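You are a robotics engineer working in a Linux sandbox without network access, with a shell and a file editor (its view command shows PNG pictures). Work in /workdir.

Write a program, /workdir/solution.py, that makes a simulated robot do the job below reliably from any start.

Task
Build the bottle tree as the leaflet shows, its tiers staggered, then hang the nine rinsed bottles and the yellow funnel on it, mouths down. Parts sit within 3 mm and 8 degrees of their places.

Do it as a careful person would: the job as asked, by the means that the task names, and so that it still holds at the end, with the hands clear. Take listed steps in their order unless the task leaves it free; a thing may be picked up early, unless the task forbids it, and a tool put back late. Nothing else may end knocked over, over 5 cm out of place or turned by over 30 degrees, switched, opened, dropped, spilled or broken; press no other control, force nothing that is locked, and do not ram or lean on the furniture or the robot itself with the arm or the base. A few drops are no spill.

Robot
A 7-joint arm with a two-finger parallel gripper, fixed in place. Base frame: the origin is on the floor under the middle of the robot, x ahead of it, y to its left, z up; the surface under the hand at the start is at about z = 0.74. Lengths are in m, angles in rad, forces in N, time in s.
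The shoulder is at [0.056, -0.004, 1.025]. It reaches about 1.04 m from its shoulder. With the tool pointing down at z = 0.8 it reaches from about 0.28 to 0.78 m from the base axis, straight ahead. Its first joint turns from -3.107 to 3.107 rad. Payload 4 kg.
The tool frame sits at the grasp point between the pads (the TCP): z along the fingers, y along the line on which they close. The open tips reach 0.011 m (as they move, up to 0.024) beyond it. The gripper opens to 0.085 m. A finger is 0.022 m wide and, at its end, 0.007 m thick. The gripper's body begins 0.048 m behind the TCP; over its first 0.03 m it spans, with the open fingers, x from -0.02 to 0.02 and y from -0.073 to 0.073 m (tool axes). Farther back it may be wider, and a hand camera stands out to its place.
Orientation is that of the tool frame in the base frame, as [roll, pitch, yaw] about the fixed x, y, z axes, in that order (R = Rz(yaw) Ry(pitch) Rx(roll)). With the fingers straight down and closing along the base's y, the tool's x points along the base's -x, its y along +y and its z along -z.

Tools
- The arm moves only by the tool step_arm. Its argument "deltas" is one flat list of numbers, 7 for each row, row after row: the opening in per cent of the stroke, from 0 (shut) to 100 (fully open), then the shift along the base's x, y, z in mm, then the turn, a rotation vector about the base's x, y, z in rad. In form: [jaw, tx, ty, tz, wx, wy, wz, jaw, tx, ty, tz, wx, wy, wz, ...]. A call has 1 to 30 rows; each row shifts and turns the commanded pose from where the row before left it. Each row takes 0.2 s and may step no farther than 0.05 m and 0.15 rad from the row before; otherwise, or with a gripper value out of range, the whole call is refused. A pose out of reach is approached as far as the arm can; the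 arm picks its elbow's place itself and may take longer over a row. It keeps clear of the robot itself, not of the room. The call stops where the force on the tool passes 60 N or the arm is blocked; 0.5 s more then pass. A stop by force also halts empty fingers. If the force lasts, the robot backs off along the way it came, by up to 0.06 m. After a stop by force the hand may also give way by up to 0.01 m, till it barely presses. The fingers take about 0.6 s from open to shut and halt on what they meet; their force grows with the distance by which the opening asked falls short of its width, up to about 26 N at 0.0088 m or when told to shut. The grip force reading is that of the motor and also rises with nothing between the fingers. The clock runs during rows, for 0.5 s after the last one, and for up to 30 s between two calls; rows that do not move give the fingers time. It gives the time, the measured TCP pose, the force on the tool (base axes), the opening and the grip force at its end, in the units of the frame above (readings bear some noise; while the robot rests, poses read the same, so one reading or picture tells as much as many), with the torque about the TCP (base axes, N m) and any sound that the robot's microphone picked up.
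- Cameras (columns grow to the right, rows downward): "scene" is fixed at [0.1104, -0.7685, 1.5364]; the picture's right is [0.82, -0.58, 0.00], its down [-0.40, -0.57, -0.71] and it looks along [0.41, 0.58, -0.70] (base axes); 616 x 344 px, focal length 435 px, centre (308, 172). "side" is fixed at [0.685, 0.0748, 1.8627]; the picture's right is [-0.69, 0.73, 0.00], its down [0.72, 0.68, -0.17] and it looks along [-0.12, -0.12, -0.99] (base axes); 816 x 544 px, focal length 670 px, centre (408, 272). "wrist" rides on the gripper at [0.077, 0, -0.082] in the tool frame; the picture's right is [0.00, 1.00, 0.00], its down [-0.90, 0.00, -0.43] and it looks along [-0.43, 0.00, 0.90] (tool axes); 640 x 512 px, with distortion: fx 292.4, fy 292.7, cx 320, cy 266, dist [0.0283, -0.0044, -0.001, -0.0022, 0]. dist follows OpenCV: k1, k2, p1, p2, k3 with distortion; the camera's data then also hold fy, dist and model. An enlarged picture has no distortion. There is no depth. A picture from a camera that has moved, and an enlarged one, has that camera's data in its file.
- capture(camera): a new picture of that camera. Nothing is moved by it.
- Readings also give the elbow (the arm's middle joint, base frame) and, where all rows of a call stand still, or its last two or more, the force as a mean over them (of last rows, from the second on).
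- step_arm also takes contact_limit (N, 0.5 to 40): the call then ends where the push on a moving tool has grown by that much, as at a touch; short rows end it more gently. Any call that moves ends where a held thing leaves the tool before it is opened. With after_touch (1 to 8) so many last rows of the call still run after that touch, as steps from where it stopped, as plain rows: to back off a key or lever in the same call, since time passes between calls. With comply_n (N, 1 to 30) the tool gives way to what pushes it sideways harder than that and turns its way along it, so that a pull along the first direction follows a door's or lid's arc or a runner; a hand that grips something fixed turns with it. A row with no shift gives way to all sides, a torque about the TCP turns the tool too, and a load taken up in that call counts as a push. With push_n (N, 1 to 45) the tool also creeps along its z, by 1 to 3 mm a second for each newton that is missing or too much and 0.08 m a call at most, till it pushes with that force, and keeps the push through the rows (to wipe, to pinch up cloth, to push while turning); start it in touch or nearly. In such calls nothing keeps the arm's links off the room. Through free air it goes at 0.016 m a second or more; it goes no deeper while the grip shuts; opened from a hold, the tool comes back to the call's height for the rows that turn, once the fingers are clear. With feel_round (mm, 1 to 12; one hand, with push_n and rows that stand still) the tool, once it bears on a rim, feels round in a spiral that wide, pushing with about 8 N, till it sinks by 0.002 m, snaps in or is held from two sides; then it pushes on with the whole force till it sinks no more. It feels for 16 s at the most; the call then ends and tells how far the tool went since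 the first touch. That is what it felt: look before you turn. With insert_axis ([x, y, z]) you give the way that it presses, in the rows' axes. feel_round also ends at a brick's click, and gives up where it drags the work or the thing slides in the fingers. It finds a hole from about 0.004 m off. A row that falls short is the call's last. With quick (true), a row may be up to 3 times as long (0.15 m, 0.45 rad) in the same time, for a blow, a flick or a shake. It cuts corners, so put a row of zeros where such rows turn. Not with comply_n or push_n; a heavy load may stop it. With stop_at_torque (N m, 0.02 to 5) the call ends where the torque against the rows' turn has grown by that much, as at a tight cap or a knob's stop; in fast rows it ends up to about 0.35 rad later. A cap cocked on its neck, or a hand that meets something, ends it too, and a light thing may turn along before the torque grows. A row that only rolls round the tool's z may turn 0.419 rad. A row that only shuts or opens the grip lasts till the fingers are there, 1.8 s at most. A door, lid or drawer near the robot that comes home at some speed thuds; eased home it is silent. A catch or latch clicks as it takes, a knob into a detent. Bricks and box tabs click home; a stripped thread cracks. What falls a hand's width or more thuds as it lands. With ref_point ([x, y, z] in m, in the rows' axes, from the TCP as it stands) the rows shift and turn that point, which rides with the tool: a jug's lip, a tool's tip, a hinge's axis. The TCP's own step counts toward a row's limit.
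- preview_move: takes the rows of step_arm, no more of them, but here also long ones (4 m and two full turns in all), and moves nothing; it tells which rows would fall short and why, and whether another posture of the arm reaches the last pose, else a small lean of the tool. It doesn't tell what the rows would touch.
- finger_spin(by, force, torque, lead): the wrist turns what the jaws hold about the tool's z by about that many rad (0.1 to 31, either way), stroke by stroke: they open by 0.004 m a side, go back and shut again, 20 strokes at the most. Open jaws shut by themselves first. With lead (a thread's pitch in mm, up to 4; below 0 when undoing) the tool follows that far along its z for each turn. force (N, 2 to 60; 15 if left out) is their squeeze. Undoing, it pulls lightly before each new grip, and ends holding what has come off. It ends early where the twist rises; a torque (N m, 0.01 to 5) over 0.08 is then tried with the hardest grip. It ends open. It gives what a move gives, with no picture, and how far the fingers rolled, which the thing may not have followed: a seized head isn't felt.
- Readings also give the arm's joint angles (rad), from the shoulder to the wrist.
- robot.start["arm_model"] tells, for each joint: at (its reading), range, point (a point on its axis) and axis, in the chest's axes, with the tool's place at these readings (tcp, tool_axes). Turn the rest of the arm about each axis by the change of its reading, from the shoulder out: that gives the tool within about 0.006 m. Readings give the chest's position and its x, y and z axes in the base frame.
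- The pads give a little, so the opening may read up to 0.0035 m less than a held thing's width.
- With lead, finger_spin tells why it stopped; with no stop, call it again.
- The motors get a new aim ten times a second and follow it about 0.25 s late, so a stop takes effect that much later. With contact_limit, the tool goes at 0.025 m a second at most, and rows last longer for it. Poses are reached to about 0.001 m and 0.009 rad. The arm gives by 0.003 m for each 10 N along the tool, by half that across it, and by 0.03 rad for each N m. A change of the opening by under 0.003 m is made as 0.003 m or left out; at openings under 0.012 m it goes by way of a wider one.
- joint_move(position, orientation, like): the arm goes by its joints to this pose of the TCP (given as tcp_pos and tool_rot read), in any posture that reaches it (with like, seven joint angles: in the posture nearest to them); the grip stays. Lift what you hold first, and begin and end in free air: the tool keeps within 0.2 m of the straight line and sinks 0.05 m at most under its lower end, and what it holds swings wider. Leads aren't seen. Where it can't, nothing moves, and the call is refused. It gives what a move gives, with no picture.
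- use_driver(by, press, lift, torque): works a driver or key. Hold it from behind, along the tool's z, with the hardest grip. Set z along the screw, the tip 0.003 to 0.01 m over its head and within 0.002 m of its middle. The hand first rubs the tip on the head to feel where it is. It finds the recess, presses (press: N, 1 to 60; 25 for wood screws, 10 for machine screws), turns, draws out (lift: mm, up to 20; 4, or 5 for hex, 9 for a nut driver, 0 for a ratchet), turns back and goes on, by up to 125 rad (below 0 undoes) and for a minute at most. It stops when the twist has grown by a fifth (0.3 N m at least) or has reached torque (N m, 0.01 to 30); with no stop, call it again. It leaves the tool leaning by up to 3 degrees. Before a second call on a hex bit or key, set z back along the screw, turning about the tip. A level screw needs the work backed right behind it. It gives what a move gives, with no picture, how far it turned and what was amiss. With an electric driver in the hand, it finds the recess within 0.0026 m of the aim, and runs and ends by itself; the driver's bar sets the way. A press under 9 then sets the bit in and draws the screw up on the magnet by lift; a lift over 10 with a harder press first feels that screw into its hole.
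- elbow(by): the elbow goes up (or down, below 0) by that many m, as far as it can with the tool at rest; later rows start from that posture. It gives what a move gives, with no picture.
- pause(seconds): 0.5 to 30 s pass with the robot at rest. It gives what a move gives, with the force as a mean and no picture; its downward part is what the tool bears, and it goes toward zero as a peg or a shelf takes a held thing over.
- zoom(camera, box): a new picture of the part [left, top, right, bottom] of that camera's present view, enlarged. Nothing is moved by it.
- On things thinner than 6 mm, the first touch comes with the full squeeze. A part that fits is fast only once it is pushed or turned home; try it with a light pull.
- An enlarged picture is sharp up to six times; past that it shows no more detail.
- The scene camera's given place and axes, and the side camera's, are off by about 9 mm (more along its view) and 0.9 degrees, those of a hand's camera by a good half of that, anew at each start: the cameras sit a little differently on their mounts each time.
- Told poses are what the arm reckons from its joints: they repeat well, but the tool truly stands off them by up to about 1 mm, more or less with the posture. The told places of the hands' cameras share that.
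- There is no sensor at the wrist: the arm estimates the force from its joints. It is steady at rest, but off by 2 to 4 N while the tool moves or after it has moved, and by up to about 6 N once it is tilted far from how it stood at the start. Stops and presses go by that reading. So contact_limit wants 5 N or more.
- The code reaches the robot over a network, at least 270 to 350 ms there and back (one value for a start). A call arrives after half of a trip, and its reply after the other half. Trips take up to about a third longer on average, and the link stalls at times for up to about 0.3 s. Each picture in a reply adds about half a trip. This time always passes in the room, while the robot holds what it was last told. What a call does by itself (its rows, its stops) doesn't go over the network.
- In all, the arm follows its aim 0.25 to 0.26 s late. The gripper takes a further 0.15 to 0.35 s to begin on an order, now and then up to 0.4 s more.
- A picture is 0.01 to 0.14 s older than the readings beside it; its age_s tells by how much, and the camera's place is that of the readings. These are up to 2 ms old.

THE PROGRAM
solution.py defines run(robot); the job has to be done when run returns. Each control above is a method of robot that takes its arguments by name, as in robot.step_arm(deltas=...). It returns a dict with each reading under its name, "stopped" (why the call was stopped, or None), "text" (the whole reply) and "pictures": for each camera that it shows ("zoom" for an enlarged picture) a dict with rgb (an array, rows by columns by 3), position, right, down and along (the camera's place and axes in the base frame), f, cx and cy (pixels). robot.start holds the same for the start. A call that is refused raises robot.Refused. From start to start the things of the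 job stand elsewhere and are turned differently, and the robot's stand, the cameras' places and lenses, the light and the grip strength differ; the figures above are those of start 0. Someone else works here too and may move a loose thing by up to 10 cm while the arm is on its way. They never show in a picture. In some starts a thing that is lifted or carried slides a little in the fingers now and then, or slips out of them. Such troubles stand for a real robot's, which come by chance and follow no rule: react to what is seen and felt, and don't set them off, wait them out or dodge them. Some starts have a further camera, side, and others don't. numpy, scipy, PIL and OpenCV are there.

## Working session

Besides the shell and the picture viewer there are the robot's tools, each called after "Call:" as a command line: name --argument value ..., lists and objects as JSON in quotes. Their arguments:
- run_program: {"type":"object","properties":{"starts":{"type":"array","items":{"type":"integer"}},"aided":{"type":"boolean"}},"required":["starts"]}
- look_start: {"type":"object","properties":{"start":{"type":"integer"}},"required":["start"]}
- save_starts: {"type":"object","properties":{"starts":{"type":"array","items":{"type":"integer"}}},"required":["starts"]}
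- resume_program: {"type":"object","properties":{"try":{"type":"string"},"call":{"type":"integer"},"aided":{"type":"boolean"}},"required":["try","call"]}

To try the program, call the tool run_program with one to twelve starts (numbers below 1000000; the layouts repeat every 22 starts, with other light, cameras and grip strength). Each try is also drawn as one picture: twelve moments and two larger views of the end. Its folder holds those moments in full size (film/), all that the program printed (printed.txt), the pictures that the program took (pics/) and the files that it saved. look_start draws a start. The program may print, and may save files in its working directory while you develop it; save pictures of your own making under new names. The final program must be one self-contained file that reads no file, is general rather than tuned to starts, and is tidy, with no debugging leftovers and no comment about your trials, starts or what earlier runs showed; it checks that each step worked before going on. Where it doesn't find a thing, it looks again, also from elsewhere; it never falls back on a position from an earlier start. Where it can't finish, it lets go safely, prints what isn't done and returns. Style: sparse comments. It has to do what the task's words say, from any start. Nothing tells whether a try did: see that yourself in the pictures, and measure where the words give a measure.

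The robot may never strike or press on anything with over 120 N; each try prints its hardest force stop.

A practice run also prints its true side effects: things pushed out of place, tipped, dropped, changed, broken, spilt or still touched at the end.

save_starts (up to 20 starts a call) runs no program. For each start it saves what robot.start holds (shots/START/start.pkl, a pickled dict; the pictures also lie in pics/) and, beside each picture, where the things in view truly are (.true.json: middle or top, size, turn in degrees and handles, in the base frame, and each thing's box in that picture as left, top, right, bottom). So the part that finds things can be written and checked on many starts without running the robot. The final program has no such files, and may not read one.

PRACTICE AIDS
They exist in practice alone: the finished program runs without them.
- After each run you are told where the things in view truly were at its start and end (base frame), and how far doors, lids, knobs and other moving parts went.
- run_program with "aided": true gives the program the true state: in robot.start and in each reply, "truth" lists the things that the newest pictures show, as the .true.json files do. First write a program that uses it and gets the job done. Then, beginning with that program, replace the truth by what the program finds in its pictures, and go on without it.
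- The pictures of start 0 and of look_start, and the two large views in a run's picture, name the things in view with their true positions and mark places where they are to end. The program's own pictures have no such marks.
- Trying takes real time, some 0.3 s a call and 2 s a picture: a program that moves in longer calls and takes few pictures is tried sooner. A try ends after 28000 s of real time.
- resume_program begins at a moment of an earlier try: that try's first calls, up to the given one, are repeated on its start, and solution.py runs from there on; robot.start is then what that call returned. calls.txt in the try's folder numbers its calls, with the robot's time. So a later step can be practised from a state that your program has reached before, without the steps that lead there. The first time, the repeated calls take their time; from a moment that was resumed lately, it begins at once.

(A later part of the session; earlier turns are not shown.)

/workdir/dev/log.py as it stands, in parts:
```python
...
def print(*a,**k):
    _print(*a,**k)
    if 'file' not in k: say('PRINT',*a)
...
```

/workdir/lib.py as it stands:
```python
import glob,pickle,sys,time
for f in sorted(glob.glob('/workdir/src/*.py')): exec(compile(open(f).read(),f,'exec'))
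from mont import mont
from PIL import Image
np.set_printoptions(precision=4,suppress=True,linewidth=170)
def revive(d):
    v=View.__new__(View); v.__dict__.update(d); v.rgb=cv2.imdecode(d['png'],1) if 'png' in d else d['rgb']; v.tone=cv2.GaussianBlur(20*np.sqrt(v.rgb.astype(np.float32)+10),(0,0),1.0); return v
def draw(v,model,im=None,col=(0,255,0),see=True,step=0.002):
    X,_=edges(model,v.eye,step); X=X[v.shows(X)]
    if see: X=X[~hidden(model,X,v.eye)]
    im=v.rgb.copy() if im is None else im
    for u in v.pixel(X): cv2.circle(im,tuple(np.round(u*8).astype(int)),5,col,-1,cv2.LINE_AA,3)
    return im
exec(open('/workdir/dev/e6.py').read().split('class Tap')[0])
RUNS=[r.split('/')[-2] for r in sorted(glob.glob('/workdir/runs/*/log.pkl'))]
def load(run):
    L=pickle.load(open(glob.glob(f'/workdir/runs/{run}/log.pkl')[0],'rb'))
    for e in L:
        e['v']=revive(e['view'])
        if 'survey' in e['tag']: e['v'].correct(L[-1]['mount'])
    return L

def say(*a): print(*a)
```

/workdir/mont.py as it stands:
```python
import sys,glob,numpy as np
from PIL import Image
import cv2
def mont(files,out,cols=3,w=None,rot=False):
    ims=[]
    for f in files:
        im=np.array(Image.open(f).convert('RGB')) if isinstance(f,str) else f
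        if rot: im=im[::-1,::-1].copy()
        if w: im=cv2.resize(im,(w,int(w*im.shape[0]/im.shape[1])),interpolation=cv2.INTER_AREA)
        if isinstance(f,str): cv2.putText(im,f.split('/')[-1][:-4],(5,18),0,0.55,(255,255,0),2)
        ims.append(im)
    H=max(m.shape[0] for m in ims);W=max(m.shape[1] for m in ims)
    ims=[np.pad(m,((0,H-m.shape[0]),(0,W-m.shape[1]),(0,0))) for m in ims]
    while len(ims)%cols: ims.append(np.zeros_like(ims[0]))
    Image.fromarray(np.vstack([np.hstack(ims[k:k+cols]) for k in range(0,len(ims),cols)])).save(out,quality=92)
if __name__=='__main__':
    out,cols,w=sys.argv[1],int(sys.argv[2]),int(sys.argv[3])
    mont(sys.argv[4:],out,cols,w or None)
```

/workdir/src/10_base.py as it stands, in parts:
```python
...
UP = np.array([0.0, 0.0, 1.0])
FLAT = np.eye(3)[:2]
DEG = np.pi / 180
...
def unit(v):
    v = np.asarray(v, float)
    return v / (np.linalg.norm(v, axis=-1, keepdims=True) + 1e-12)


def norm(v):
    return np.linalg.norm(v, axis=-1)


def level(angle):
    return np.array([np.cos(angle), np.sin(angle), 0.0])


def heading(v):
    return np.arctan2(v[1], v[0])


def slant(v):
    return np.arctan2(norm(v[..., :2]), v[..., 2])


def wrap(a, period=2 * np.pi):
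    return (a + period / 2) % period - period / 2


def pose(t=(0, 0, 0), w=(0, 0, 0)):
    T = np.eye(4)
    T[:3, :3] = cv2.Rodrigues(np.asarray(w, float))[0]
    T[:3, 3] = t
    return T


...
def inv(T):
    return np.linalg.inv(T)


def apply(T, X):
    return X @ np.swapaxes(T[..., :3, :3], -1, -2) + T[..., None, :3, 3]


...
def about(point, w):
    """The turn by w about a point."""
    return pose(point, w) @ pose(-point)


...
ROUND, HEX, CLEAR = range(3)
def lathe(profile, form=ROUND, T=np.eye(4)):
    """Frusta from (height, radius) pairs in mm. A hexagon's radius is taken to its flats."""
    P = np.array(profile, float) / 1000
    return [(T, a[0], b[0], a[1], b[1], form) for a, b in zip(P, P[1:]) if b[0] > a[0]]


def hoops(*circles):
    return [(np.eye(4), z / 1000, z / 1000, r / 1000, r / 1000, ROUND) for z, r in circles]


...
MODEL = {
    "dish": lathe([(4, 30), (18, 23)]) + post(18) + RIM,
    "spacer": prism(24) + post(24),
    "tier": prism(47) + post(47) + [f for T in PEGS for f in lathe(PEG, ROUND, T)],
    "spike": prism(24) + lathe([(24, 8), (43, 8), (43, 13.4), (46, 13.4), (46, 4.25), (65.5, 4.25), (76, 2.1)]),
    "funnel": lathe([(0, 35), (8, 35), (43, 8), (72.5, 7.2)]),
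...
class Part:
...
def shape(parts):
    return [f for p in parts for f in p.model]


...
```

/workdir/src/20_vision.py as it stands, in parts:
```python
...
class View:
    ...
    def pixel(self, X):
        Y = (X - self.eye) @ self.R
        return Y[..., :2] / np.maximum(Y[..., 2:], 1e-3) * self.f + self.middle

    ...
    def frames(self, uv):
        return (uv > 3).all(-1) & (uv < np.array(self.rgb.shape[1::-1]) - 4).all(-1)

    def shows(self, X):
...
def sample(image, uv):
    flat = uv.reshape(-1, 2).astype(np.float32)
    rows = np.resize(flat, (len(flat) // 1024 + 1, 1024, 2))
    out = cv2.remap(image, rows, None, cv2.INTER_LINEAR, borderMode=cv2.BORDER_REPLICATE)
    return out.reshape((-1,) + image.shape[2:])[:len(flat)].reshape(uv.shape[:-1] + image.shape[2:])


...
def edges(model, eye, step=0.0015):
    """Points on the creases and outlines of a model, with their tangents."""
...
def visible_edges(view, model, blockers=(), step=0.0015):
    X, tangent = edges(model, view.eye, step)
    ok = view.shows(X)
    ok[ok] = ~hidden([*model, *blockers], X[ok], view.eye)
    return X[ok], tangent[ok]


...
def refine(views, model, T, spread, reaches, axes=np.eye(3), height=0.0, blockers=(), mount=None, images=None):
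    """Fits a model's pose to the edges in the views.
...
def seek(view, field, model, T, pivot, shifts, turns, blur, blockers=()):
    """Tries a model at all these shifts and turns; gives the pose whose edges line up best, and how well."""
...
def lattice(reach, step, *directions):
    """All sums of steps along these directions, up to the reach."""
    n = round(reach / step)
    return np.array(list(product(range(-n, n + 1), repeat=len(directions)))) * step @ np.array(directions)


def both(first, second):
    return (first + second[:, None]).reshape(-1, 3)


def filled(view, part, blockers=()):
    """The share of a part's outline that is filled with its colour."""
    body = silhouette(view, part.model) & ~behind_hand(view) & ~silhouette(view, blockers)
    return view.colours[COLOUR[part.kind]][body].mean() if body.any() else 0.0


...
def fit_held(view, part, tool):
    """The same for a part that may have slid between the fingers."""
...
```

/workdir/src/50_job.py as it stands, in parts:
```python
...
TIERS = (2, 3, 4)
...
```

View /workdir/pics/a.jpg

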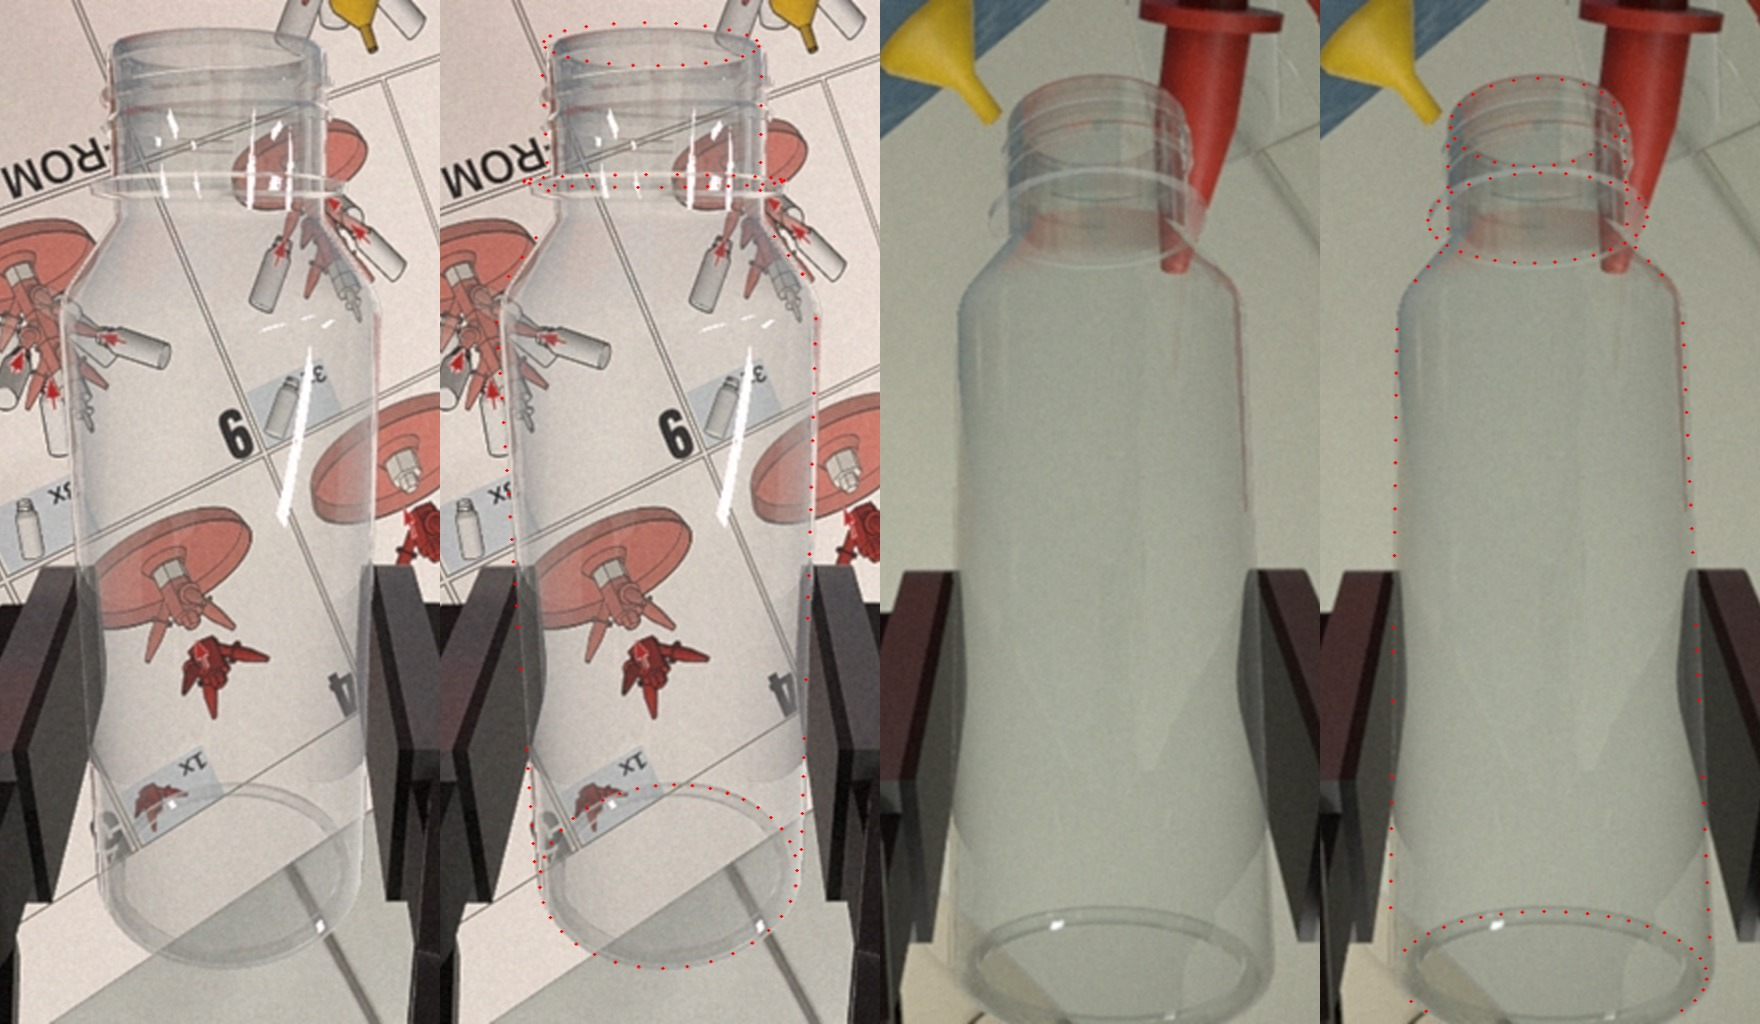

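```bash
cd /workdir; cat > t8.py <<'E'
exec(open('lib.py').read())
S=pickle.load(open('pairs.pkl','rb'))
zs=np.arange(-3,112,0.25); rs=np.arange(7,21,0.2)
acc={}
for a,e in S:
    P=Part('bottle',e['T']@e['held']); v=revive(e['view']); Hh=inv(e['held']); tilt=round(180-slant(Hh[:3,2])/DEG)
    ax=P.T[:3,2]; y=e['T'][:3,1]
    T,_=seek(v,v.steps,MODEL['bottle'],P.T,P.middle,both(lattice(0.002,0.00025,ax),lattice(0.0012,0.0002,y)),lattice(0.01,0.005,np.cross(y,ax)),0.0002)
    ang=np.arange(48)*2*np.pi/48
    U=np.column_stack([np.cos(ang),np.sin(ang),0*ang])
    X=(rs[None,:,None,None]*U+zs[:,None,None,None]*UP)/1000
    Xw=apply(T,X.reshape(-1,3)); tan=np.broadcast_to(np.cross(UP,U)@T[:3,:3].T,X.shape).reshape(-1,3)
    def sc(Xw,tan):
        uv=v.pixel(Xw); t=unit(v.pixel(Xw+1e-4*tan)-uv); w=np.column_stack([t[:,0]**2-t[:,1]**2,2*t[:,0]*t[:,1]])
        return (sample(v.steps,uv)*w).sum(-1)*v.frames(uv)
    hoop=sc(Xw,tan).reshape(X.shape[:-1]).mean(-1)
    eye=(v.eye-T[:3,3])@T[:3,:3]
    k=rs/1000/norm(eye[:2]); side=0
    for s in(1,-1):
        an=heading(eye)+s*np.arccos(k); u=np.column_stack([np.cos(an),np.sin(an),0*an])
        X=(rs[None,:,None]*u+zs[:,None,None]*UP)/1000
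        side=side+sc(apply(T,X.reshape(-1,3)),np.tile(T[:3,2],(X.size//3,1))).reshape(X.shape[:-1])/2
    acc.setdefault(55 if tilt<60 else 65 if tilt<72 else 80,[]).append((hoop,side))
pickle.dump({k:np.mean(v,0) for k,v in acc.items()},open('acc.pkl','wb'))
ims=[]
for k in sorted(acc):
    h,s=np.mean(acc[k],0); print(k,len(acc[k]))
    pk=(h==ndimage.maximum_filter(h,(5,7)))&(h>0.22)
    print(' hoops',[(float(zs[i]),round(float(rs[j]),1),round(float(h[i,j]),2)) for i,j in zip(*np.nonzero(pk))])
    for z0,z1 in((1,12),(16,18),(28,50),(50,70),(85,102)):
        p=s[(zs>=z0)&(zs<=z1)].mean(0); print(' side',z0,z1,' '.join(f'{r:.1f}:{x:.2f}' for r,x in zip(rs,p) if x>0.6*p.max()))
    for m in(h,s): ims.append(cv2.applyColorMap(cv2.resize(np.clip(m*300,0,255).astype(np.uint8),None,fx=3,fy=2,interpolation=cv2.INTER_NEAREST),cv2.COLORMAP_JET)[...,::-1])
mont(ims,'pics/a.jpg',6)
E
python3 t8.py
```

```text
55 85
 hoops [(-2.75, 8.0, 0.25), (-0.25, 11.8, 0.5), (0.75, 10.0, 0.35), (1.75, 11.2, 0.24), (2.5, 7.4, 0.27), (3.75, 7.8, 0.28), (6.75, 13.2, 0.23), (11.25, 9.8, 0.22), (14.25, 15.2, 0.35), (16.25, 9.6, 0.28), (17.25, 11.0, 0.3), (106.25, 16.6, 0.29), (107.25, 14.8, 0.24), (107.25, 18.2, 0.29), (108.5, 16.6, 0.24)]
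 side 1 12 11.6:0.41 11.8:0.47 12.0:0.52 12.2:0.56 12.4:0.57 12.6:0.55 12.8:0.51 13.0:0.47 13.2:0.42
 side 16 18 10.8:0.16 11.0:0.16 11.8:0.20 12.0:0.24 12.2:0.26 12.4:0.23 14.2:0.21 14.4:0.26 14.6:0.27 14.8:0.24 15.0:0.18
 side 28 50 17.6:0.46 17.8:0.51 18.0:0.55 18.2:0.59 18.4:0.62 18.6:0.67 18.8:0.71 19.0:0.70 19.2:0.63 19.4:0.49
 side 50 70 17.2:0.42 17.4:0.45 17.6:0.47 17.8:0.49 18.0:0.50 18.2:0.52 18.4:0.53 18.6:0.59 18.8:0.67 19.0:0.69 19.2:0.65 19.4:0.54
 side 85 102 17.8:0.48 18.0:0.53 18.2:0.56 18.4:0.59 18.6:0.64 18.8:0.69 19.0:0.71 19.2:0.65 19.4:0.57 19.6:0.47
65 37
 hoops [(-0.25, 11.6, 0.47), (0.75, 9.6, 0.34), (6.75, 9.2, 0.25), (14.0, 15.0, 0.33), (14.5, 9.0, 0.29), (15.25, 10.8, 0.33), (106.25, 16.8, 0.35), (107.0, 18.4, 0.39), (107.25, 15.0, 0.32), (108.25, 16.8, 0.33)]
 side 1 12 11.4:0.34 11.6:0.38 11.8:0.41 12.0:0.48 12.2:0.49 12.4:0.46 12.6:0.42 12.8:0.36 13.0:0.31
 side 16 18 11.4:0.21 11.6:0.28 11.8:0.35 12.0:0.35 12.2:0.29
 side 28 50 17.8:0.44 18.0:0.51 18.2:0.56 18.4:0.60 18.6:0.64 18.8:0.67 19.0:0.62 19.2:0.51
 side 50 70 16.8:0.42 17.0:0.44 17.2:0.45 17.4:0.45 17.6:0.45 17.8:0.44 18.0:0.45 18.2:0.46 18.4:0.49 18.6:0.57 18.8:0.63 19.0:0.64 19.2:0.58 19.4:0.48 19.6:0.39
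 side 85 102 17.8:0.45 18.0:0.50 18.2:0.51 18.4:0.55 18.6:0.64 18.8:0.69 19.0:0.68 19.2:0.64 19.4:0.56 19.6:0.49 19.8:0.45 20.0:0.41
80 25
 hoops [(-1.25, 7.8, 0.23), (-0.25, 11.2, 0.46), (0.5, 8.2, 0.29), (13.5, 7.0, 0.39), (13.5, 8.4, 0.39), (13.5, 9.8, 0.39), (14.0, 14.4, 0.37), (14.5, 10.0, 0.41), (15.0, 14.0, 0.29), (15.5, 11.0, 0.35), (105.5, 16.8, 0.3), (107.25, 15.2, 0.29), (107.5, 18.2, 0.38), (108.75, 17.2, 0.36)]
 side 1 12 11.4:0.38 11.6:0.44 11.8:0.49 12.0:0.54 12.2:0.52 12.4:0.45 12.6:0.37
 side 16 18 11.2:0.35 11.4:0.38 11.6:0.41 11.8:0.50 12.0:0.54 12.2:0.48 12.4:0.35
 side 28 50 18.0:0.45 18.2:0.52 18.4:0.58 18.6:0.66 18.8:0.71 19.0:0.66 19.2:0.55
 side 50 70 16.8:0.38 17.0:0.39 17.2:0.40 17.4:0.40 18.2:0.40 18.4:0.47 18.6:0.55 18.8:0.62 19.0:0.61 19.2:0.51 19.4:0.41
 side 85 102 17.2:0.37 17.4:0.42 17.6:0.46 17.8:0.47 18.0:0.49 18.2:0.50 18.4:0.50 18.6:0.55 18.8:0.61 19.0:0.60 19.2:0.56 19.4:0.50 19.6:0.44 19.8:0.41 20.0:0.40 20.2:0.38
```

View /workdir/pics/a.jpg

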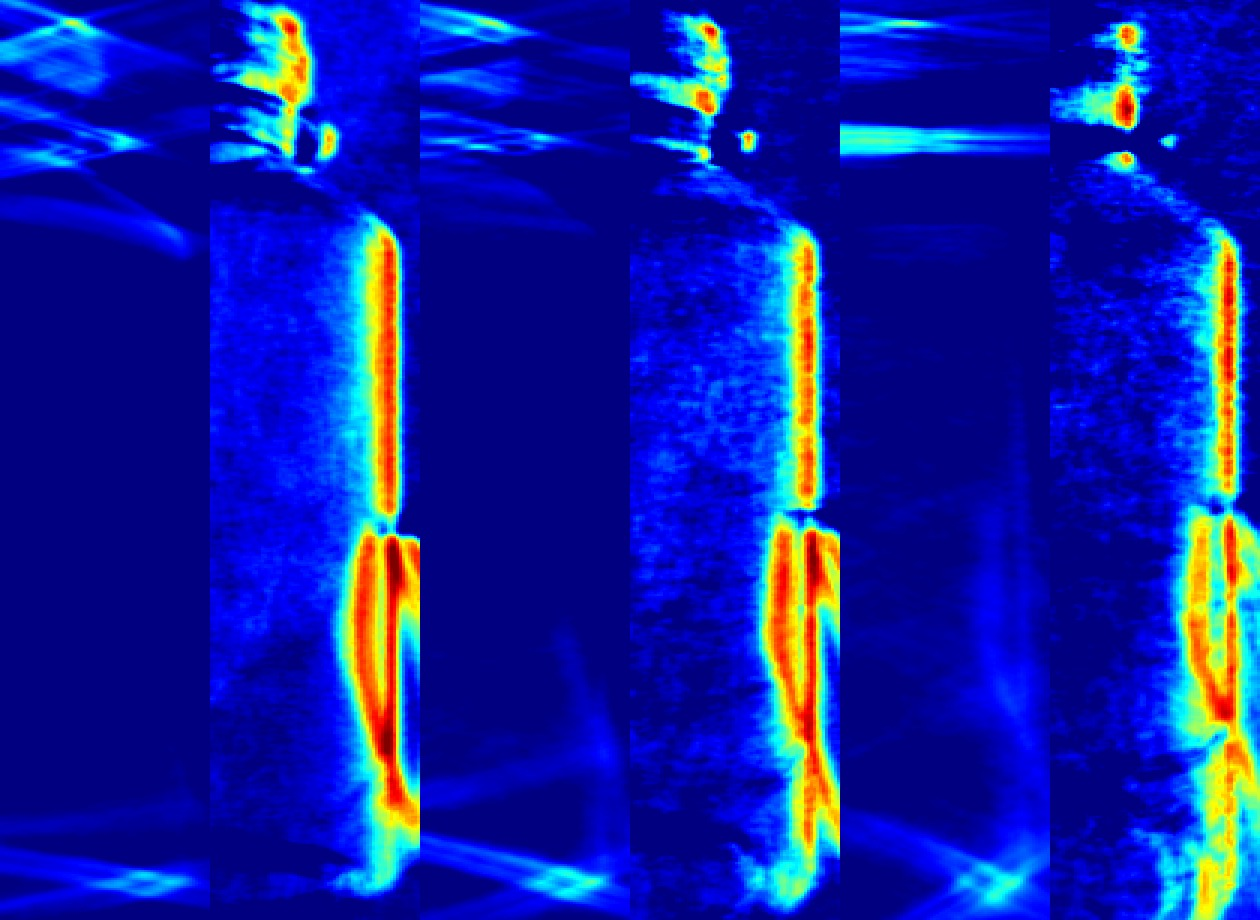

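```bash
cd /workdir; cat > t9.py <<'E'
exec(open('lib.py').read())
S=pickle.load(open('pairs.pkl','rb'))
def still(v,P,tool,model,blur):
    ax=P.T[:3,2]; y=tool[:3,1]
    return seek(v,v.steps,model,P.T,P.middle,both(lattice(0.002,0.0005,ax),lattice(0.0009,0.0003,y)),lattice(0.01,0.01,np.cross(y,ax)),blur)
def slid(v,P,tool,model,blur):
    x,y,z=tool[:3,:3].T
    T,_=seek(v,v.steps,model,P.T,tool[:3,3],both(lattice(0.01,0.001,x,z),lattice(0.0012,0.0006,y)),lattice(0.09,0.03,y),0.0003)
    for _ in range(1):
        T,s=seek(v,v.steps,model,T,Part('bottle',T).middle,both(lattice(0.002,0.0005,x,z),lattice(0.0006,0.0003,y)),both(lattice(0.03,0.015,y),lattice(0.01,0.01,np.cross(y,T[:3,2]))),blur)
    return T,s
model=lathe([(0, 12.1), (18, 12.1), (26.5, 18.8), (106, 18.8)], CLEAR)+hoops((-0.25, 11.6), (14.1, 14.9), (107.2, 18.3))
R=[];t0=time.time()
for a,e in S[::1]:
    P=Part('bottle',e['T']@e['held']); v=revive(e['view']); Hh=inv(e['held']); tilt=round(180-slant(Hh[:3,2])/DEG)
    ax=P.T[:3,2]; y=e['T'][:3,1]; n=np.cross(y,ax); g=P.T[:3,3]+ax*0.074
    T2,s2=slid(v,P,e['T'],model,0.00015)
    T0,s0=fit_held(v,P,e['T'])
    row=[tilt,(T0[:3,3]-P.T[:3,3])@n*1000,(T2[:3,3]-P.T[:3,3])@n*1000,s2]
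    for M in (np.eye(4),about(g,y*3*DEG),about(g,-y*3*DEG),pose(n*0.005),pose(-n*0.005),pose(ax*0.005)):
        row.append(still(v,Part('bottle',M@P.T),e['T'],model,0.00015)[1]/s2)
    R.append(row)
R=np.array(R); np.save('m0.npy',R); print(time.time()-t0)
for lo,hi in((0,60),(60,72),(72,100)):
    r=R[(R[:,0]>lo)&(R[:,0]<=hi)]; print(lo,hi,len(r))
    for j,name in enumerate(['old n','new n','score','still','+3','-3','+n','-n','+a'],1): print('  ',name,np.round(np.percentile(r[:,j],[0,5,25,50,75,95,100]),2))
E
python3 t9.py
```

```text
149.50256943702698
0 60 85
   old n [-3.7  -2.45 -1.54 -0.71  0.16  2.05  6.24]
   new n [-3.58 -2.61 -1.4  -0.55  0.24  3.44  6.89]
   score [0.42 0.45 0.5  0.53 0.57 0.62 0.68]
   still [0.65 0.85 0.93 0.96 0.99 1.01 1.05]
   +3 [0.4  0.71 0.81 0.85 0.91 0.94 0.98]
   -3 [0.6  0.76 0.82 0.84 0.88 0.95 1.01]
   +n [0.54 0.57 0.64 0.67 0.72 0.87 0.97]
   -n [0.27 0.44 0.58 0.66 0.76 0.86 0.95]
   +a [0.45 0.49 0.52 0.55 0.61 0.68 0.91]
60 72 37
   old n [-3.1  -1.68 -0.55  0.24  0.66  4.42  6.44]
   new n [-2.99 -2.08 -0.45  0.1   0.61  5.39  7.37]
   score [0.39 0.42 0.49 0.51 0.55 0.58 0.61]
   still [0.84 0.9  0.95 0.97 0.99 1.01 1.03]
   +3 [0.69 0.73 0.81 0.86 0.89 0.95 1.  ]
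   -3 [0.74 0.8  0.83 0.86 0.9  0.94 0.96]
   +n [0.51 0.58 0.63 0.66 0.76 0.84 0.86]
   -n [0.45 0.46 0.55 0.61 0.66 0.79 0.83]
   +a [0.39 0.45 0.51 0.55 0.62 0.73 0.82]
72 100 25
   old n [-3.01 -1.47 -0.05  0.95  2.23  3.98  4.76]
   new n [-2.47 -2.21 -1.65  0.58  1.83  3.83  4.23]
   score [0.4  0.44 0.47 0.49 0.51 0.55 0.56]
   still [0.81 0.86 0.93 0.95 0.97 0.98 1.  ]
   +3 [0.62 0.7  0.78 0.83 0.88 0.91 0.92]
   -3 [0.77 0.78 0.83 0.91 0.94 0.99 1.01]
   +n [0.64 0.66 0.69 0.76 0.81 0.85 0.88]
   -n [0.47 0.49 0.55 0.6  0.67 0.79 0.88]
   +a [0.45 0.5  0.53 0.56 0.62 0.75 0.79]
```

```bash
cd /workdir; cat > t10.py <<'E'
exec(open('lib.py').read())
S=pickle.load(open('pairs.pkl','rb')); R=np.load('m0.npy'); ims=[]
for (a,e),r in zip(S,R):
    if abs(r[2])>3.3 or r[4]<0.86:
        P=Part('bottle',e['T']@e['held']); d=np.array(e['b']['centre'])-P.middle
        ax=P.T[:3,2]; y=e['T'][:3,1]; n=np.cross(y,ax)
        print(e['run'],e['i'],np.round(r[:5],2),np.round(np.array([d@ax,d@y,d@n])*1000,1),e['b']['tilt'],round(slant(ax)/DEG,1),round(y[2],2),e['width'])
        v=revive(e['view']); big=cv2.resize(v.rgb,None,fx=1.5,fy=1.5,interpolation=cv2.INTER_CUBIC)
        X,_=edges(P.model,v.eye,0.004); X=X[v.shows(X)]
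        for u in v.pixel(X): cv2.circle(big,tuple(np.round((u*1.5+0.25)*8).astype(int)),7,(255,0,0),-1,cv2.LINE_AA,3)
        c=int(v.pixel(P.middle)[0]*1.5); im=big[:,c-150:c+150].copy(); cv2.putText(im,f"{r[2]:.1f}",(5,30),0,1,(255,255,0),2)
        if r[2]>4.5: ims.append(im)
mont(ims[:6],'pics/a.jpg',6)
E
python3 t10.py
```

```text
010_start2 30 [65.    0.37  7.37  0.48  0.94] [ 0.2  0.2 -0.3] 135 45.0 -0.71 0.038
010_start2 50 [55.   -3.7  -1.17  0.6   0.85] [-0.7  1.7 -0. ] 135 44.9 0.61 0.0375
010_start2 58 [65.    6.44  6.08  0.43  0.86] [-1.   1.4  0.3] 135 45.1 0.62 0.0375
010_start4 30 [55.    2.06  3.55  0.47  0.95] [ 0.8 -0.8 -0.4] 135 45.1 -0.68 0.0376
010_start4 50 [55.    4.78  6.89  0.45  0.82] [0.2 1.4 0.1] 134 45.0 0.36 0.0372
011_start10 38 [55.    3.3   4.01  0.53  0.65] [ 2.2 -0.6 -0.3] 132 45.0 0.5 0.0364
011_start12 30 [55.    6.24  3.87  0.5   1.01] [-0.2 -0.1 -0.7] 134 45.1 -0.71 0.0375
011_start12 62 [55.    3.39 -0.58  0.46  0.8 ] [-0.6  0.5 -1.5] 135 44.9 -0.18 0.0372
012_start3 89 [65.    4.93  5.22  0.39  0.84] [ 1.6  0.4 -0.3] 134 45.4 0.51 0.0373
013_start1 77 [55.    2.02  3.66  0.42  0.98] [-0.6 -0.2 -0.9] 135 45.1 -0.18 0.0374
013_start12 65 [55.   -2.89 -3.58  0.55  0.84] [-0.6  0.2  0.3] 135 45.1 0.51 0.0375
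013_start13 67 [65.    0.24  4.71  0.42  1.03] [-0.4  0.3 -1.9] 135 45.1 0.62 0.0376
013_start14 82 [80.    4.01  3.46  0.47  0.81] [-1.2  0.3 -1.3] 135 45.1 0.61 0.0376
013_start14 87 [80.    2.23  3.92  0.5   0.88] [0.5 1.5 0. ] 136 44.7 -0.66 0.0364
013_start14 102 [80.    3.06  3.42  0.53  0.93] [ 0.4  1.1 -0.3] 135 45.2 -0.66 0.0372
013_start7 97 [80.    3.85  4.23  0.5   0.95] [-0.2  0.   0.1] 138 45.0 0.24 0.0369
```

View /workdir/pics/a.jpg

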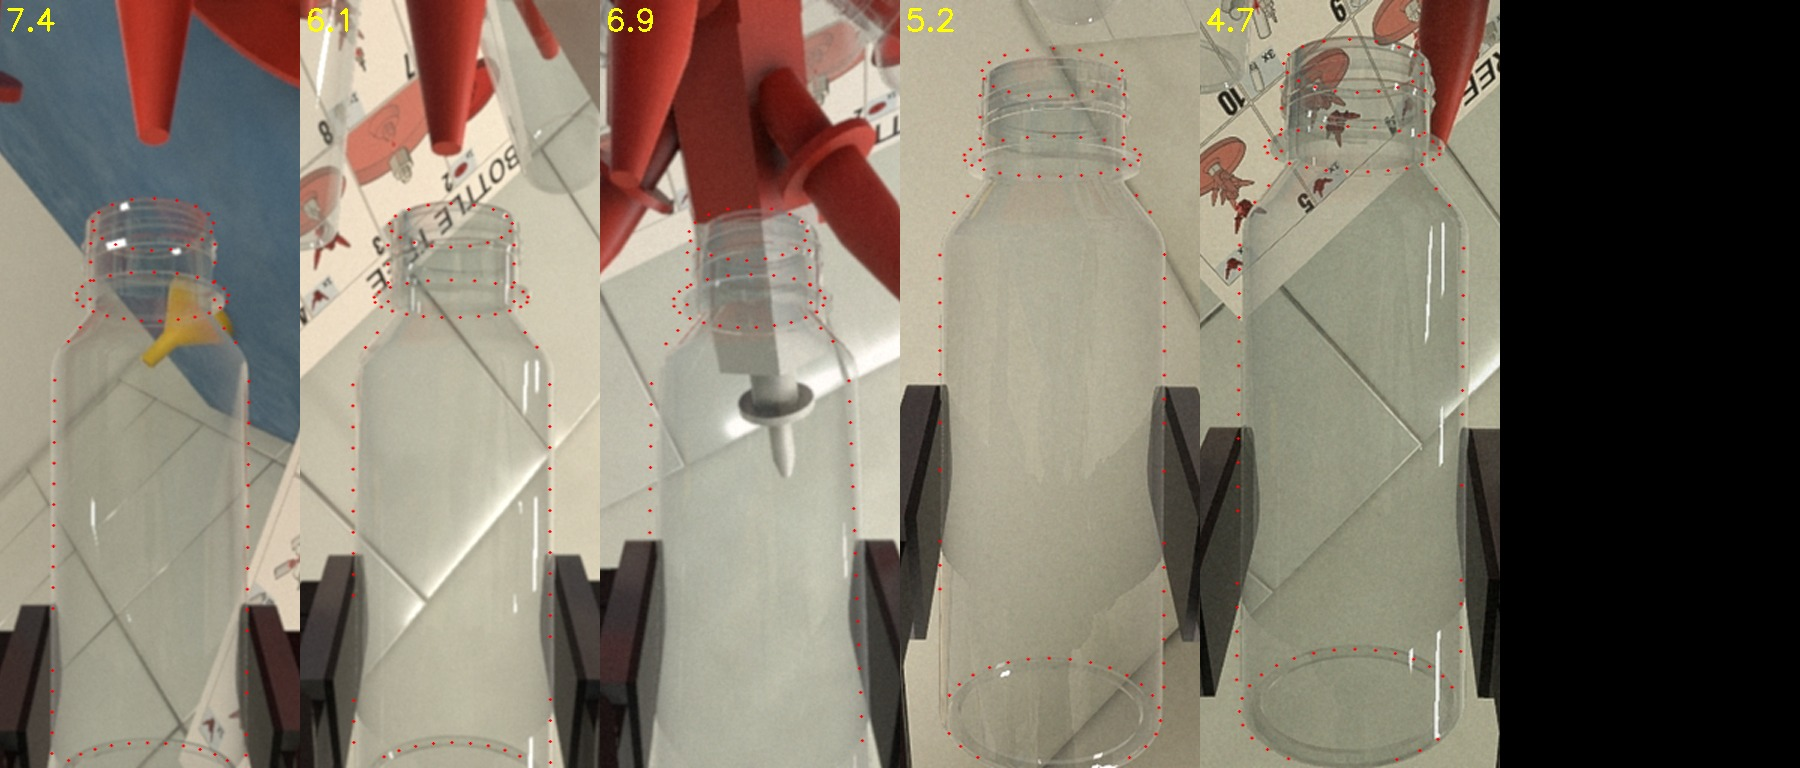

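```bash
cd /workdir; grep -B7 -A12 "PRINT Trying" runs/013_start1/notes.txt | cut -c1-170; echo ======; grep -B5 -A4 "PRINT Trying" runs/013_start7/notes.txt | cut -c1-170; echo =====; grep -B3 -A9 "PRINT Trying" runs/013_start15/notes.txt | cut -c1-170; grep -h "bottles \[" runs/013_start{1,7,12,13,15,16,17}/notes.txt | sed 's/np.float64//g; s/np.False_/F/g; s/False/F/g; s/True//g; s/[(), ]\+/ /g' | cut -c1-150
```

```text
[77 None] held bottle [ -0.1  -0.    2.4  -0.  -20.    0. ] 0.42
[77 490.5] on 4.5 [-1.2  1.7  0.9] 
[78 None] hung 0.5 0.47
[78 None] plan bottle 0.52
[79 None] sight bottle 1.5 0.46
[80 None] sight bottle 0.9 0.48
[80 507.0] grip 0.0374
[80 508.5] PRINT Trying again: the arm did not rise
[81 None] rim [0. 0. 0.] 0.59
[87 None] tree [0.48 0.47 0.43 0.52 0.57 0.56] [ 0.6482 -0.2885  0.7404] -30.99539993385085 [ 6.2121  1.9951  4.5014 -6.7233 -1.3328  5.6568]
[87 None] top spike [ -1.5   0.8  -0.7  -1.5  -3.7 -10.2] 0.7661050545094152
[87 None] plan bottle 0.8
[88 None] sight bottle 3.5 0.47
[89 None] sight bottle 1.0 0.43
[89 602.5] grip 0.0374
[89 603.9] hang 4 2 roll 240 cost 0.0
[90 None] target tier [-0.5  0.7  0.  -0.   0.  34.6] 0.78
[91 None] held bottle [-1.   0.5 -2.3 -0.  50.   0. ] 0.5
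[91 619.0] on 3.6 [ 0.   1.9 -0.1] 
[92 None] hung -0.5 0.46
======
[74 None] sight bottle 0.4 0.38
[75 None] sight bottle 0.5 0.43
[75 437.7] grip 0.0376
[75 439.1] hang 4 0 roll 210 cost 0.08
[76 None] target tier [ 0.3 -0.5 -0.  -0.  -0.   1.9] 0.3
[76 None] PRINT Trying again: the tree is not where it was
[77 None] rim [0. 0. 0.] 0.64
[83 None] tree [0.43 0.42 0.38 0.5  0.57 0.58] [ 0.6314 -0.1616  0.7402] 19.72989233131668 [-1.6159 -1.8994 -7.5662 -0.3003 13.9419  1.9049]
[83 None] top spike [-1.2 -0.8 -0.2 -0.9  0.1 81.1] 0.7314453125
[83 None] plan bottle 1.15
[84 None] sight bottle 3.9 0.37
[85 None] sight bottle 0.4 0.42
[85 531.9] grip 0.038
[85 533.3] hang 4 0 roll 210 cost 0.08
[86 None] target tier [ 0.5 -0.1  0.   0.   0.  -0.1] 0.29
[86 None] PRINT Trying again: the tree is not where it was
[87 None] rim [0. 0. 0.] 0.64
[93 None] tree [0.41 0.43 0.37 0.5  0.57 0.55] [ 0.6314 -0.1615  0.7402] 19.624570472327367 [-1.6159 -1.8994 -7.5662 -0.3003 13.9419  1.9049]
[93 None] top spike [-1.  -0.8 -0.4 -1.7  0.  81. ] 0.7392578125
[93 None] plan bottle 1.2
=====
[8 None] tree [0.83 0.84 0.76 0.97 0.99 0.96 0.56 0.25 0.72] [ 0.6305 -0.0993  0.74  ] 0.04776677257549521 [ 0.5244 -1.3796  3.255   2.7377 10.0107 -5.8678]
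[8 None] PRINT Trying again: the tree did not stay where it was
[17 None] tree [0.77 0.87 0.82 0.98 0.94 0.96 0.78 0.81 0.76] [ 0.6305 -0.0993  0.74  ] -0.07906837638155008 [ 0.3836 -1.4609  3.5356  2.656  10.1239 -4.3833]
[18 None] stock red [ 0.4808 -0.3782  0.74  ] ('tier', array([ 0.4768, -0.3755,  0.74  ]), 0) 0.8
[19 None] stock red [ 0.7429 -0.3886  0.74  ] ('tier', array([ 0.7312, -0.3849,  0.74  ]), 0) 0.77
[20 None] stock red [ 0.605  -0.6197  0.74  ] ('tier', array([ 0.6017, -0.5985,  0.74  ]), 0) 0.77
[21 None] stock yellow [ 0.7644 -0.5027  0.74  ] ('funnel', array([ 0.7809, -0.513 ,  0.74  ]), 0) 0.53
[22 None] stock pale [ 0.4105 -0.1795  0.74  ] ('spike', array([ 0.4105, -0.1785,  0.74  ]), 0) 0.85
[23 None] stock pale [ 0.4281 -0.1156  0.74  ] ('spacer', array([ 0.4279, -0.112 ,  0.74  ]), 0) 0.87
[24 None] stock pale [0.4182 0.0296 0.74  ] ('spacer', array([0.4169, 0.0303, 0.74  ]), 0) 0.92
[25 None] stock pale [0.3994 0.1035 0.74  ] ('spacer', array([0.3961, 0.1362, 0.7683]), 124) 0.32
--
[31 None] sight spacer 0.2 0.84
[31 153.7] grip 0.02
[31 155.2] PRINT !! call 74 stopped in row 3: the held thing left the tool; the commande ['time_s: 155.2', 'tcp_pos: [0.4277, -0.112, 0.8408]', 'width: 0.0']
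[31 155.2] PRINT Trying again: stopped in row 3: the held thing left the tool; the commanded pose is now the measured one
[33 None] stock pale [ 0.4283 -0.1135  0.74  ] ('spike', array([ 0.4286, -0.1139,  0.74  ]), 0) 0.26
[35 None] stock pale [ 0.4289 -0.114   0.74  ] ('spike', array([ 0.4188, -0.1265,  0.7625]), 102) 0.1
[37 None] stock pale [ 0.4289 -0.1083  0.74  ] ('spacer', array([ 0.4287, -0.1137,  0.74  ]), 0) 0.86
[38 None] rim [0. 0. 0.] 0.97
[44 None] tree [0.96 0.95 0.95 0.73 0.76 0.74] [ 0.6305 -0.0992  0.74  ] 0.08713510053113997 [ 0.3836 -1.4609  3.5356  2.656  10.1239 -4.3833]
[44 None] plan spacer 0.04
[45 None] sight spacer 0.3 0.8
[46 None] sight spacer 0.3 0.83
[46 226.7] grip 0.02
--
[54 None] sight tier 0.4 0.76
[54 275.1] grip 0.02
[54 278.5] PRINT !! call 138 stopped in row 6: the held thing left the tool; the commande ['time_s: 278.5', 'tcp_pos: [0.6984, -0.3007, 0.9713]', 'width: 0.0']
[54 278.5] PRINT Trying again: stopped in row 6: the held thing left the tool; the commanded pose is now the measured one
[56 None] stock red [ 0.6196 -0.4613  0.74  ] ('tier', array([ 0.6198, -0.453 ,  0.74  ]), 0) 0.8
[57 None] rim [0. 0. 0.] 0.97
[63 None] tree [0.8  0.86 0.78 0.82 0.76 0.74] [ 0.6298 -0.0994  0.7404] 0.18419542991389254 [ 0.3836 -1.4609  3.5356  2.656  10.1239 -4.3833]
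[63 None] top tier [-0.2  0.   1.  -0.2 -1.3 -0.7] 0.8501628664495114
[63 None] plan tier 0.17
[64 None] sight tier 0.1 0.75
[65 None] sight tier 0.1 0.73
[65 341.9] grip 0.02
[66 None] held tier [-0.5  0.2 -1.1 -1.8 -2.6  4.4] 0.76
[19 None] bottles [ 0.45 0.41 0.4 0.39 0.36 0.35 0.32 0.32 0.31 ]
[19 None] bottles [ 0.44 0.39 0.37 0.37 0.36 0.34 0.33 0.32 0.27 ]
[20 None] bottles [ 0.42 0.39 0.37 0.36 0.36 0.35 0.32 0.31 0.3 0.15 F 0.12 F ]
[19 None] bottles [ 0.42 0.39 0.39 0.36 0.35 0.34 0.33 0.3 0.29 0.23 F 0.21 0.11 F ]
[29 None] bottles [ 0.39 0.35 0.35 0.34 0.34 0.33 0.31 0.3 0.27 0.2 F 0.19 F ]
[19 None] bottles [ 0.38 0.36 0.35 0.35 0.33 0.31 0.3 0.29 0.27 ]
[20 None] bottles [ 0.47 0.41 0.4 0.4 0.39 0.36 0.36 0.35 0.3 ]
```

```bash
cd /workdir; cat > t11.py <<'E'
exec(open('lib.py').read())
for run in RUNS:
  if run<'012': continue
  L=pickle.load(open(f'runs/{run}/log.pkl','rb'))
  for i,e in enumerate(L):
    if e['tag'].startswith('look check_bottles') and e['truth']:
        v=revive(e['view']); tree=[Part(k,T) for k,T in e['tree']]; out=[]; t0=time.time()
        for n in TIERS:
            tier=tree[n]; bl=shape(p for p in tree if p is not tier)
            T,sc=seek(v,v.steps,MODEL['tier'],tier.T,tier.middle,lattice(0.002,0.001,*FLAT),lattice(0.15,0.015,UP),0.0005,bl)
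            T,sh=refine([v],MODEL['tier'],T,[0.002,0.002,0.0003,0,0,0.03],[2,1,1],blockers=bl)
            t=min((t for t in e['truth'] if t['name']=='peg tier'),key=lambda t:abs(t['foot_top_z'][0]-T[2,3]))
            c=np.array(t['centre'])-0.0165*level(t['yaw']*DEG)
            f=lambda T: round(wrap(heading(T[:3,0])/DEG-t['yaw'],120),1)
            out.append(f"yaw {f(tier.T):5}->{f(T):5} xy {np.round((T[:2,3]-c[:2])*1000,1)} sc {sc:.2f} sh {sh:.2f} fill {filled(v,Part('tier',T),bl):.2f}")
        print(run[4:],i,' | '.join(out))
  del L
E
python3 t11.py
```

```text
start3 95 yaw   1.3->  0.4 xy [-0.2  0.6] sc 0.34 sh 0.60 fill 0.89 | yaw   1.4-> -0.1 xy [-1.9 -0.6] sc 0.33 sh 0.62 fill 0.00 | yaw   2.2->  0.1 xy [-0.4 -0.1] sc 0.49 sh 0.79 fill 0.77
start3 96 yaw   1.3->  0.3 xy [0.8 0.8] sc 0.37 sh 0.72 fill 0.00 | yaw   1.4->  0.0 xy [-1.   0.4] sc 0.54 sh 0.74 fill 0.86 | yaw   2.2->  0.0 xy [0.1 0.4] sc 0.47 sh 0.76 fill 0.93
start1 102 yaw   1.0-> -0.4 xy [0.1 1.9] sc 0.35 sh 0.67 fill 0.91 | yaw  -0.2-> -0.6 xy [-1.6  1.1] sc 0.35 sh 0.61 fill 0.00 | yaw   1.1->  0.2 xy [0.1 0.4] sc 0.50 sh 0.81 fill 0.77
start12 96 yaw   3.9->  0.1 xy [-2.5 -1.2] sc 0.37 sh 0.76 fill 0.84 | yaw   1.7-> -0.1 xy [-3.7 -1.9] sc 0.38 sh 0.65 fill 0.88 | yaw   0.3->  0.3 xy [-3.9 -1.3] sc 0.57 sh 0.82 fill 0.73
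start13 93 yaw  -0.3-> -0.2 xy [1.3 0.5] sc 0.39 sh 0.67 fill 0.11 | yaw   1.3-> -0.4 xy [-0.8  0.9] sc 0.45 sh 0.73 fill 0.98 | yaw   1.4-> -0.5 xy [1.  0.5] sc 0.55 sh 0.83 fill 0.80
start14 104 yaw -11.6->-18.1 xy [-5.5  1.8] sc 0.23 sh 0.48 fill 0.00 | yaw -11.3-> -6.1 xy [-15.1   3.8] sc 0.11 sh 0.36 fill 0.37 | yaw -11.1->-17.8 xy [-20.8  14.7] sc 0.11 sh 0.36 fill 0.32
start14 105 yaw -11.6-> -6.4 xy [-9.2  2.6] sc 0.13 sh 0.40 fill 1.00 | yaw -11.3-> -6.4 xy [-11.7   8.8] sc 0.10 sh 0.29 fill 0.11 | yaw -11.1-> -9.0 xy [-21.5  12.4] sc 0.10 sh 0.30 fill 0.75
start14 106 yaw -11.6->-12.8 xy [-7.3  6.5] sc 0.08 sh 0.42 fill 0.03 | yaw -11.3-> -2.3 xy [-14.6   4.1] sc 0.12 sh 0.38 fill 0.66 | yaw -11.1-> -5.6 xy [-22.2  13.7] sc 0.06 sh 0.29 fill 0.09
start15 129 yaw   1.7-> -0.3 xy [-1.4  0.2] sc 0.27 sh 0.69 fill 0.88 | yaw   0.5->  0.6 xy [-0.4  1. ] sc 0.38 sh 0.67 fill 0.00 | yaw   2.7->  0.2 xy [-1.6  0.9] sc 0.46 sh 0.78 fill 0.84
start15 130 yaw   1.7-> -0.1 xy [-0.5  0.6] sc 0.46 sh 0.71 fill 0.00 | yaw   0.5->  0.3 xy [0.1 0.1] sc 0.52 sh 0.76 fill 0.95 | yaw   2.7->  0.2 xy [-0.7  1.5] sc 0.54 sh 0.80 fill 0.81
start16 93 yaw   1.3->  0.5 xy [-0.9  0.3] sc 0.34 sh 0.63 fill 0.83 | yaw  -0.9->  0.7 xy [-0.4  1. ] sc 0.36 sh 0.66 fill 0.91 | yaw   0.0-> -0.0 xy [-1.4 -0.2] sc 0.56 sh 0.81 fill 0.83
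start16 94 yaw   1.3->  0.4 xy [-0.7  1.2] sc 0.42 sh 0.75 fill 0.00 | yaw  -0.9->  0.6 xy [-0.1  1.8] sc 0.47 sh 0.76 fill 0.95 | yaw   0.0-> -0.1 xy [-0.8  0.6] sc 0.55 sh 0.83 fill 0.73
start17 98 yaw  -1.4-> -0.4 xy [-0.2 -0.4] sc 0.32 sh 0.63 fill 0.73 | yaw  -1.5->  0.2 xy [ 0.7 -1.2] sc 0.42 sh 0.64 fill 0.97 | yaw   0.6-> -0.0 xy [ 0.1 -1.9] sc 0.54 sh 0.75 fill 0.87
start7 113 yaw  -0.4->  0.2 xy [0.6 0.8] sc 0.39 sh 0.66 fill 0.91 | yaw   1.5->  0.2 xy [-0.2  1.1] sc 0.37 sh 0.59 fill 0.95 | yaw  -0.4->  0.6 xy [0.1 1.1] sc 0.54 sh 0.77 fill 0.70
```

```bash
cd /workdir; cat > t12.py <<'E'
exec(open('lib.py').read())
S=pickle.load(open('pairs.pkl','rb'))
model=MODEL['bottle']
def still(v,P,tool,blur=0.0002):
    ax=P.T[:3,2]; y=tool[:3,1]
    return seek(v,v.steps,model,P.T,P.middle,both(lattice(0.003,0.0005,ax),lattice(0.0015,0.0003,y)),lattice(0.02,0.01,np.cross(y,ax)),blur)
R=[];t0=time.time()
for a,e in S:
    P=Part('bottle',e['T']@e['held']); v=revive(e['view']); Hh=inv(e['held']); tilt=round(180-slant(Hh[:3,2])/DEG)
    ax=P.T[:3,2]; y=e['T'][:3,1]; n=np.cross(y,ax); g=P.middle
    T2,s2=fit_held(v,P,e['T'])
    row=[tilt,(T2[:3,3]-P.T[:3,3])@n*1000,s2]
    for M in [about(g,y*d*DEG) for d in(-7,-3.5,0,3.5,7)]+[pose(n*0.005),pose(-n*0.005),pose(e['T'][:3,2]*0.005),pose(-e['T'][:3,2]*0.005)]:
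        row.append(still(v,Part('bottle',M@P.T),e['T'])[1])
    va=revive(a['view']); tree=[Part(k,T) for k,T in a['tree']]
    tier=min(tree[2:5],key=lambda p:abs(p.T[2,3]+0.081-P.T[2,3])); bl=shape(p for p in tree if p is not tier)
    row+=[len(visible_edges(va,tier.model,bl)[0]),refine([va],MODEL['tier'],tier.T,[0.002,0.002,0.0003,0,0,0.03],[3,2,1,1],blockers=bl)[1]]
    R.append(row)
R=np.array(R); np.save('m0.npy',R); print(time.time()-t0)
pc=lambda x:np.round(np.percentile(x,[0,1,5,25,50,75,95,99,100]),2)
s=R[:,5]
print('still',pc(s)); print('free/still',pc(R[:,2]/s))
for j,name in((3,'-7'),(4,'-3.5'),(6,'3.5'),(7,'7'),(8,'+n'),(9,'-n'),(10,'+z'),(11,'-z')): print(name,pc(R[:,j]/s))
for (a,e),r in zip(S,R):
    if max(r[4],r[6],r[2]/1.08)>1.05*r[5]: print(e['run'],e['i'],np.round(r[:8],2))
print(sorted((round(r[-1],2),int(r[-2])) for r in R)[:25]); print(pc(R[:,-2]))
E
python3 t12.py
```

```text
122.25611233711243
still [0.32 0.36 0.41 0.45 0.48 0.52 0.58 0.64 0.65]
free/still [0.86 0.97 0.99 1.01 1.04 1.07 1.13 1.17 1.19]
-7 [0.58 0.58 0.64 0.73 0.77 0.82 0.9  0.98 1.  ]
-3.5 [0.63 0.77 0.82 0.88 0.91 0.94 0.99 1.05 1.1 ]
3.5 [0.64 0.69 0.79 0.86 0.91 0.94 1.   1.04 1.06]
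7 [0.46 0.52 0.61 0.67 0.73 0.76 0.82 0.88 0.9 ]
+n [0.56 0.6  0.65 0.71 0.76 0.82 0.98 1.02 1.09]
-n [0.34 0.47 0.53 0.63 0.69 0.78 0.91 0.96 1.01]
+z [0.58 0.63 0.67 0.73 0.77 0.83 0.96 1.02 1.03]
-z [0.48 0.51 0.58 0.67 0.76 0.83 0.95 1.04 1.05]
010_start2 58 [65.    6.44  0.42  0.35  0.39  0.36  0.35  0.29]
011_start10 38 [55.    3.3   0.52  0.44  0.51  0.48  0.31  0.22]
012_start12 59 [55.   -3.24  0.59  0.42  0.52  0.56  0.59  0.45]
012_start3 84 [55.   -1.4   0.47  0.35  0.38  0.41  0.4   0.35]
013_start12 65 [55.   -2.89  0.52  0.3   0.39  0.44  0.46  0.39]
013_start14 52 [55.   -0.71  0.45  0.34  0.4   0.4   0.4   0.33]
013_start14 82 [80.    4.01  0.46  0.32  0.39  0.39  0.32  0.28]
[(np.float64(0.38), 32), (np.float64(0.38), 583), (np.float64(0.39), 36), (np.float64(0.39), 286), (np.float64(0.42), 273), (np.float64(0.45), 32), (np.float64(0.45), 40), (np.float64(0.5), 48), (np.float64(0.5), 119), (np.float64(0.51), 532), (np.float64(0.53), 384), (np.float64(0.58), 12), (np.float64(0.6), 256), (np.float64(0.62), 193), (np.float64(0.63), 177), (np.float64(0.64), 24), (np.float64(0.65), 48), (np.float64(0.66), 30), (np.float64(0.66), 258), (np.float64(0.67), 221), (np.float64(0.68), 312), (np.float64(0.69), 36), (np.float64(0.69), 120), (np.float64(0.71), 119), (np.float64(0.72), 91)]
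[ 12.    19.68  30.6   91.   210.   258.5  370.1  508.08 583.  ]
```

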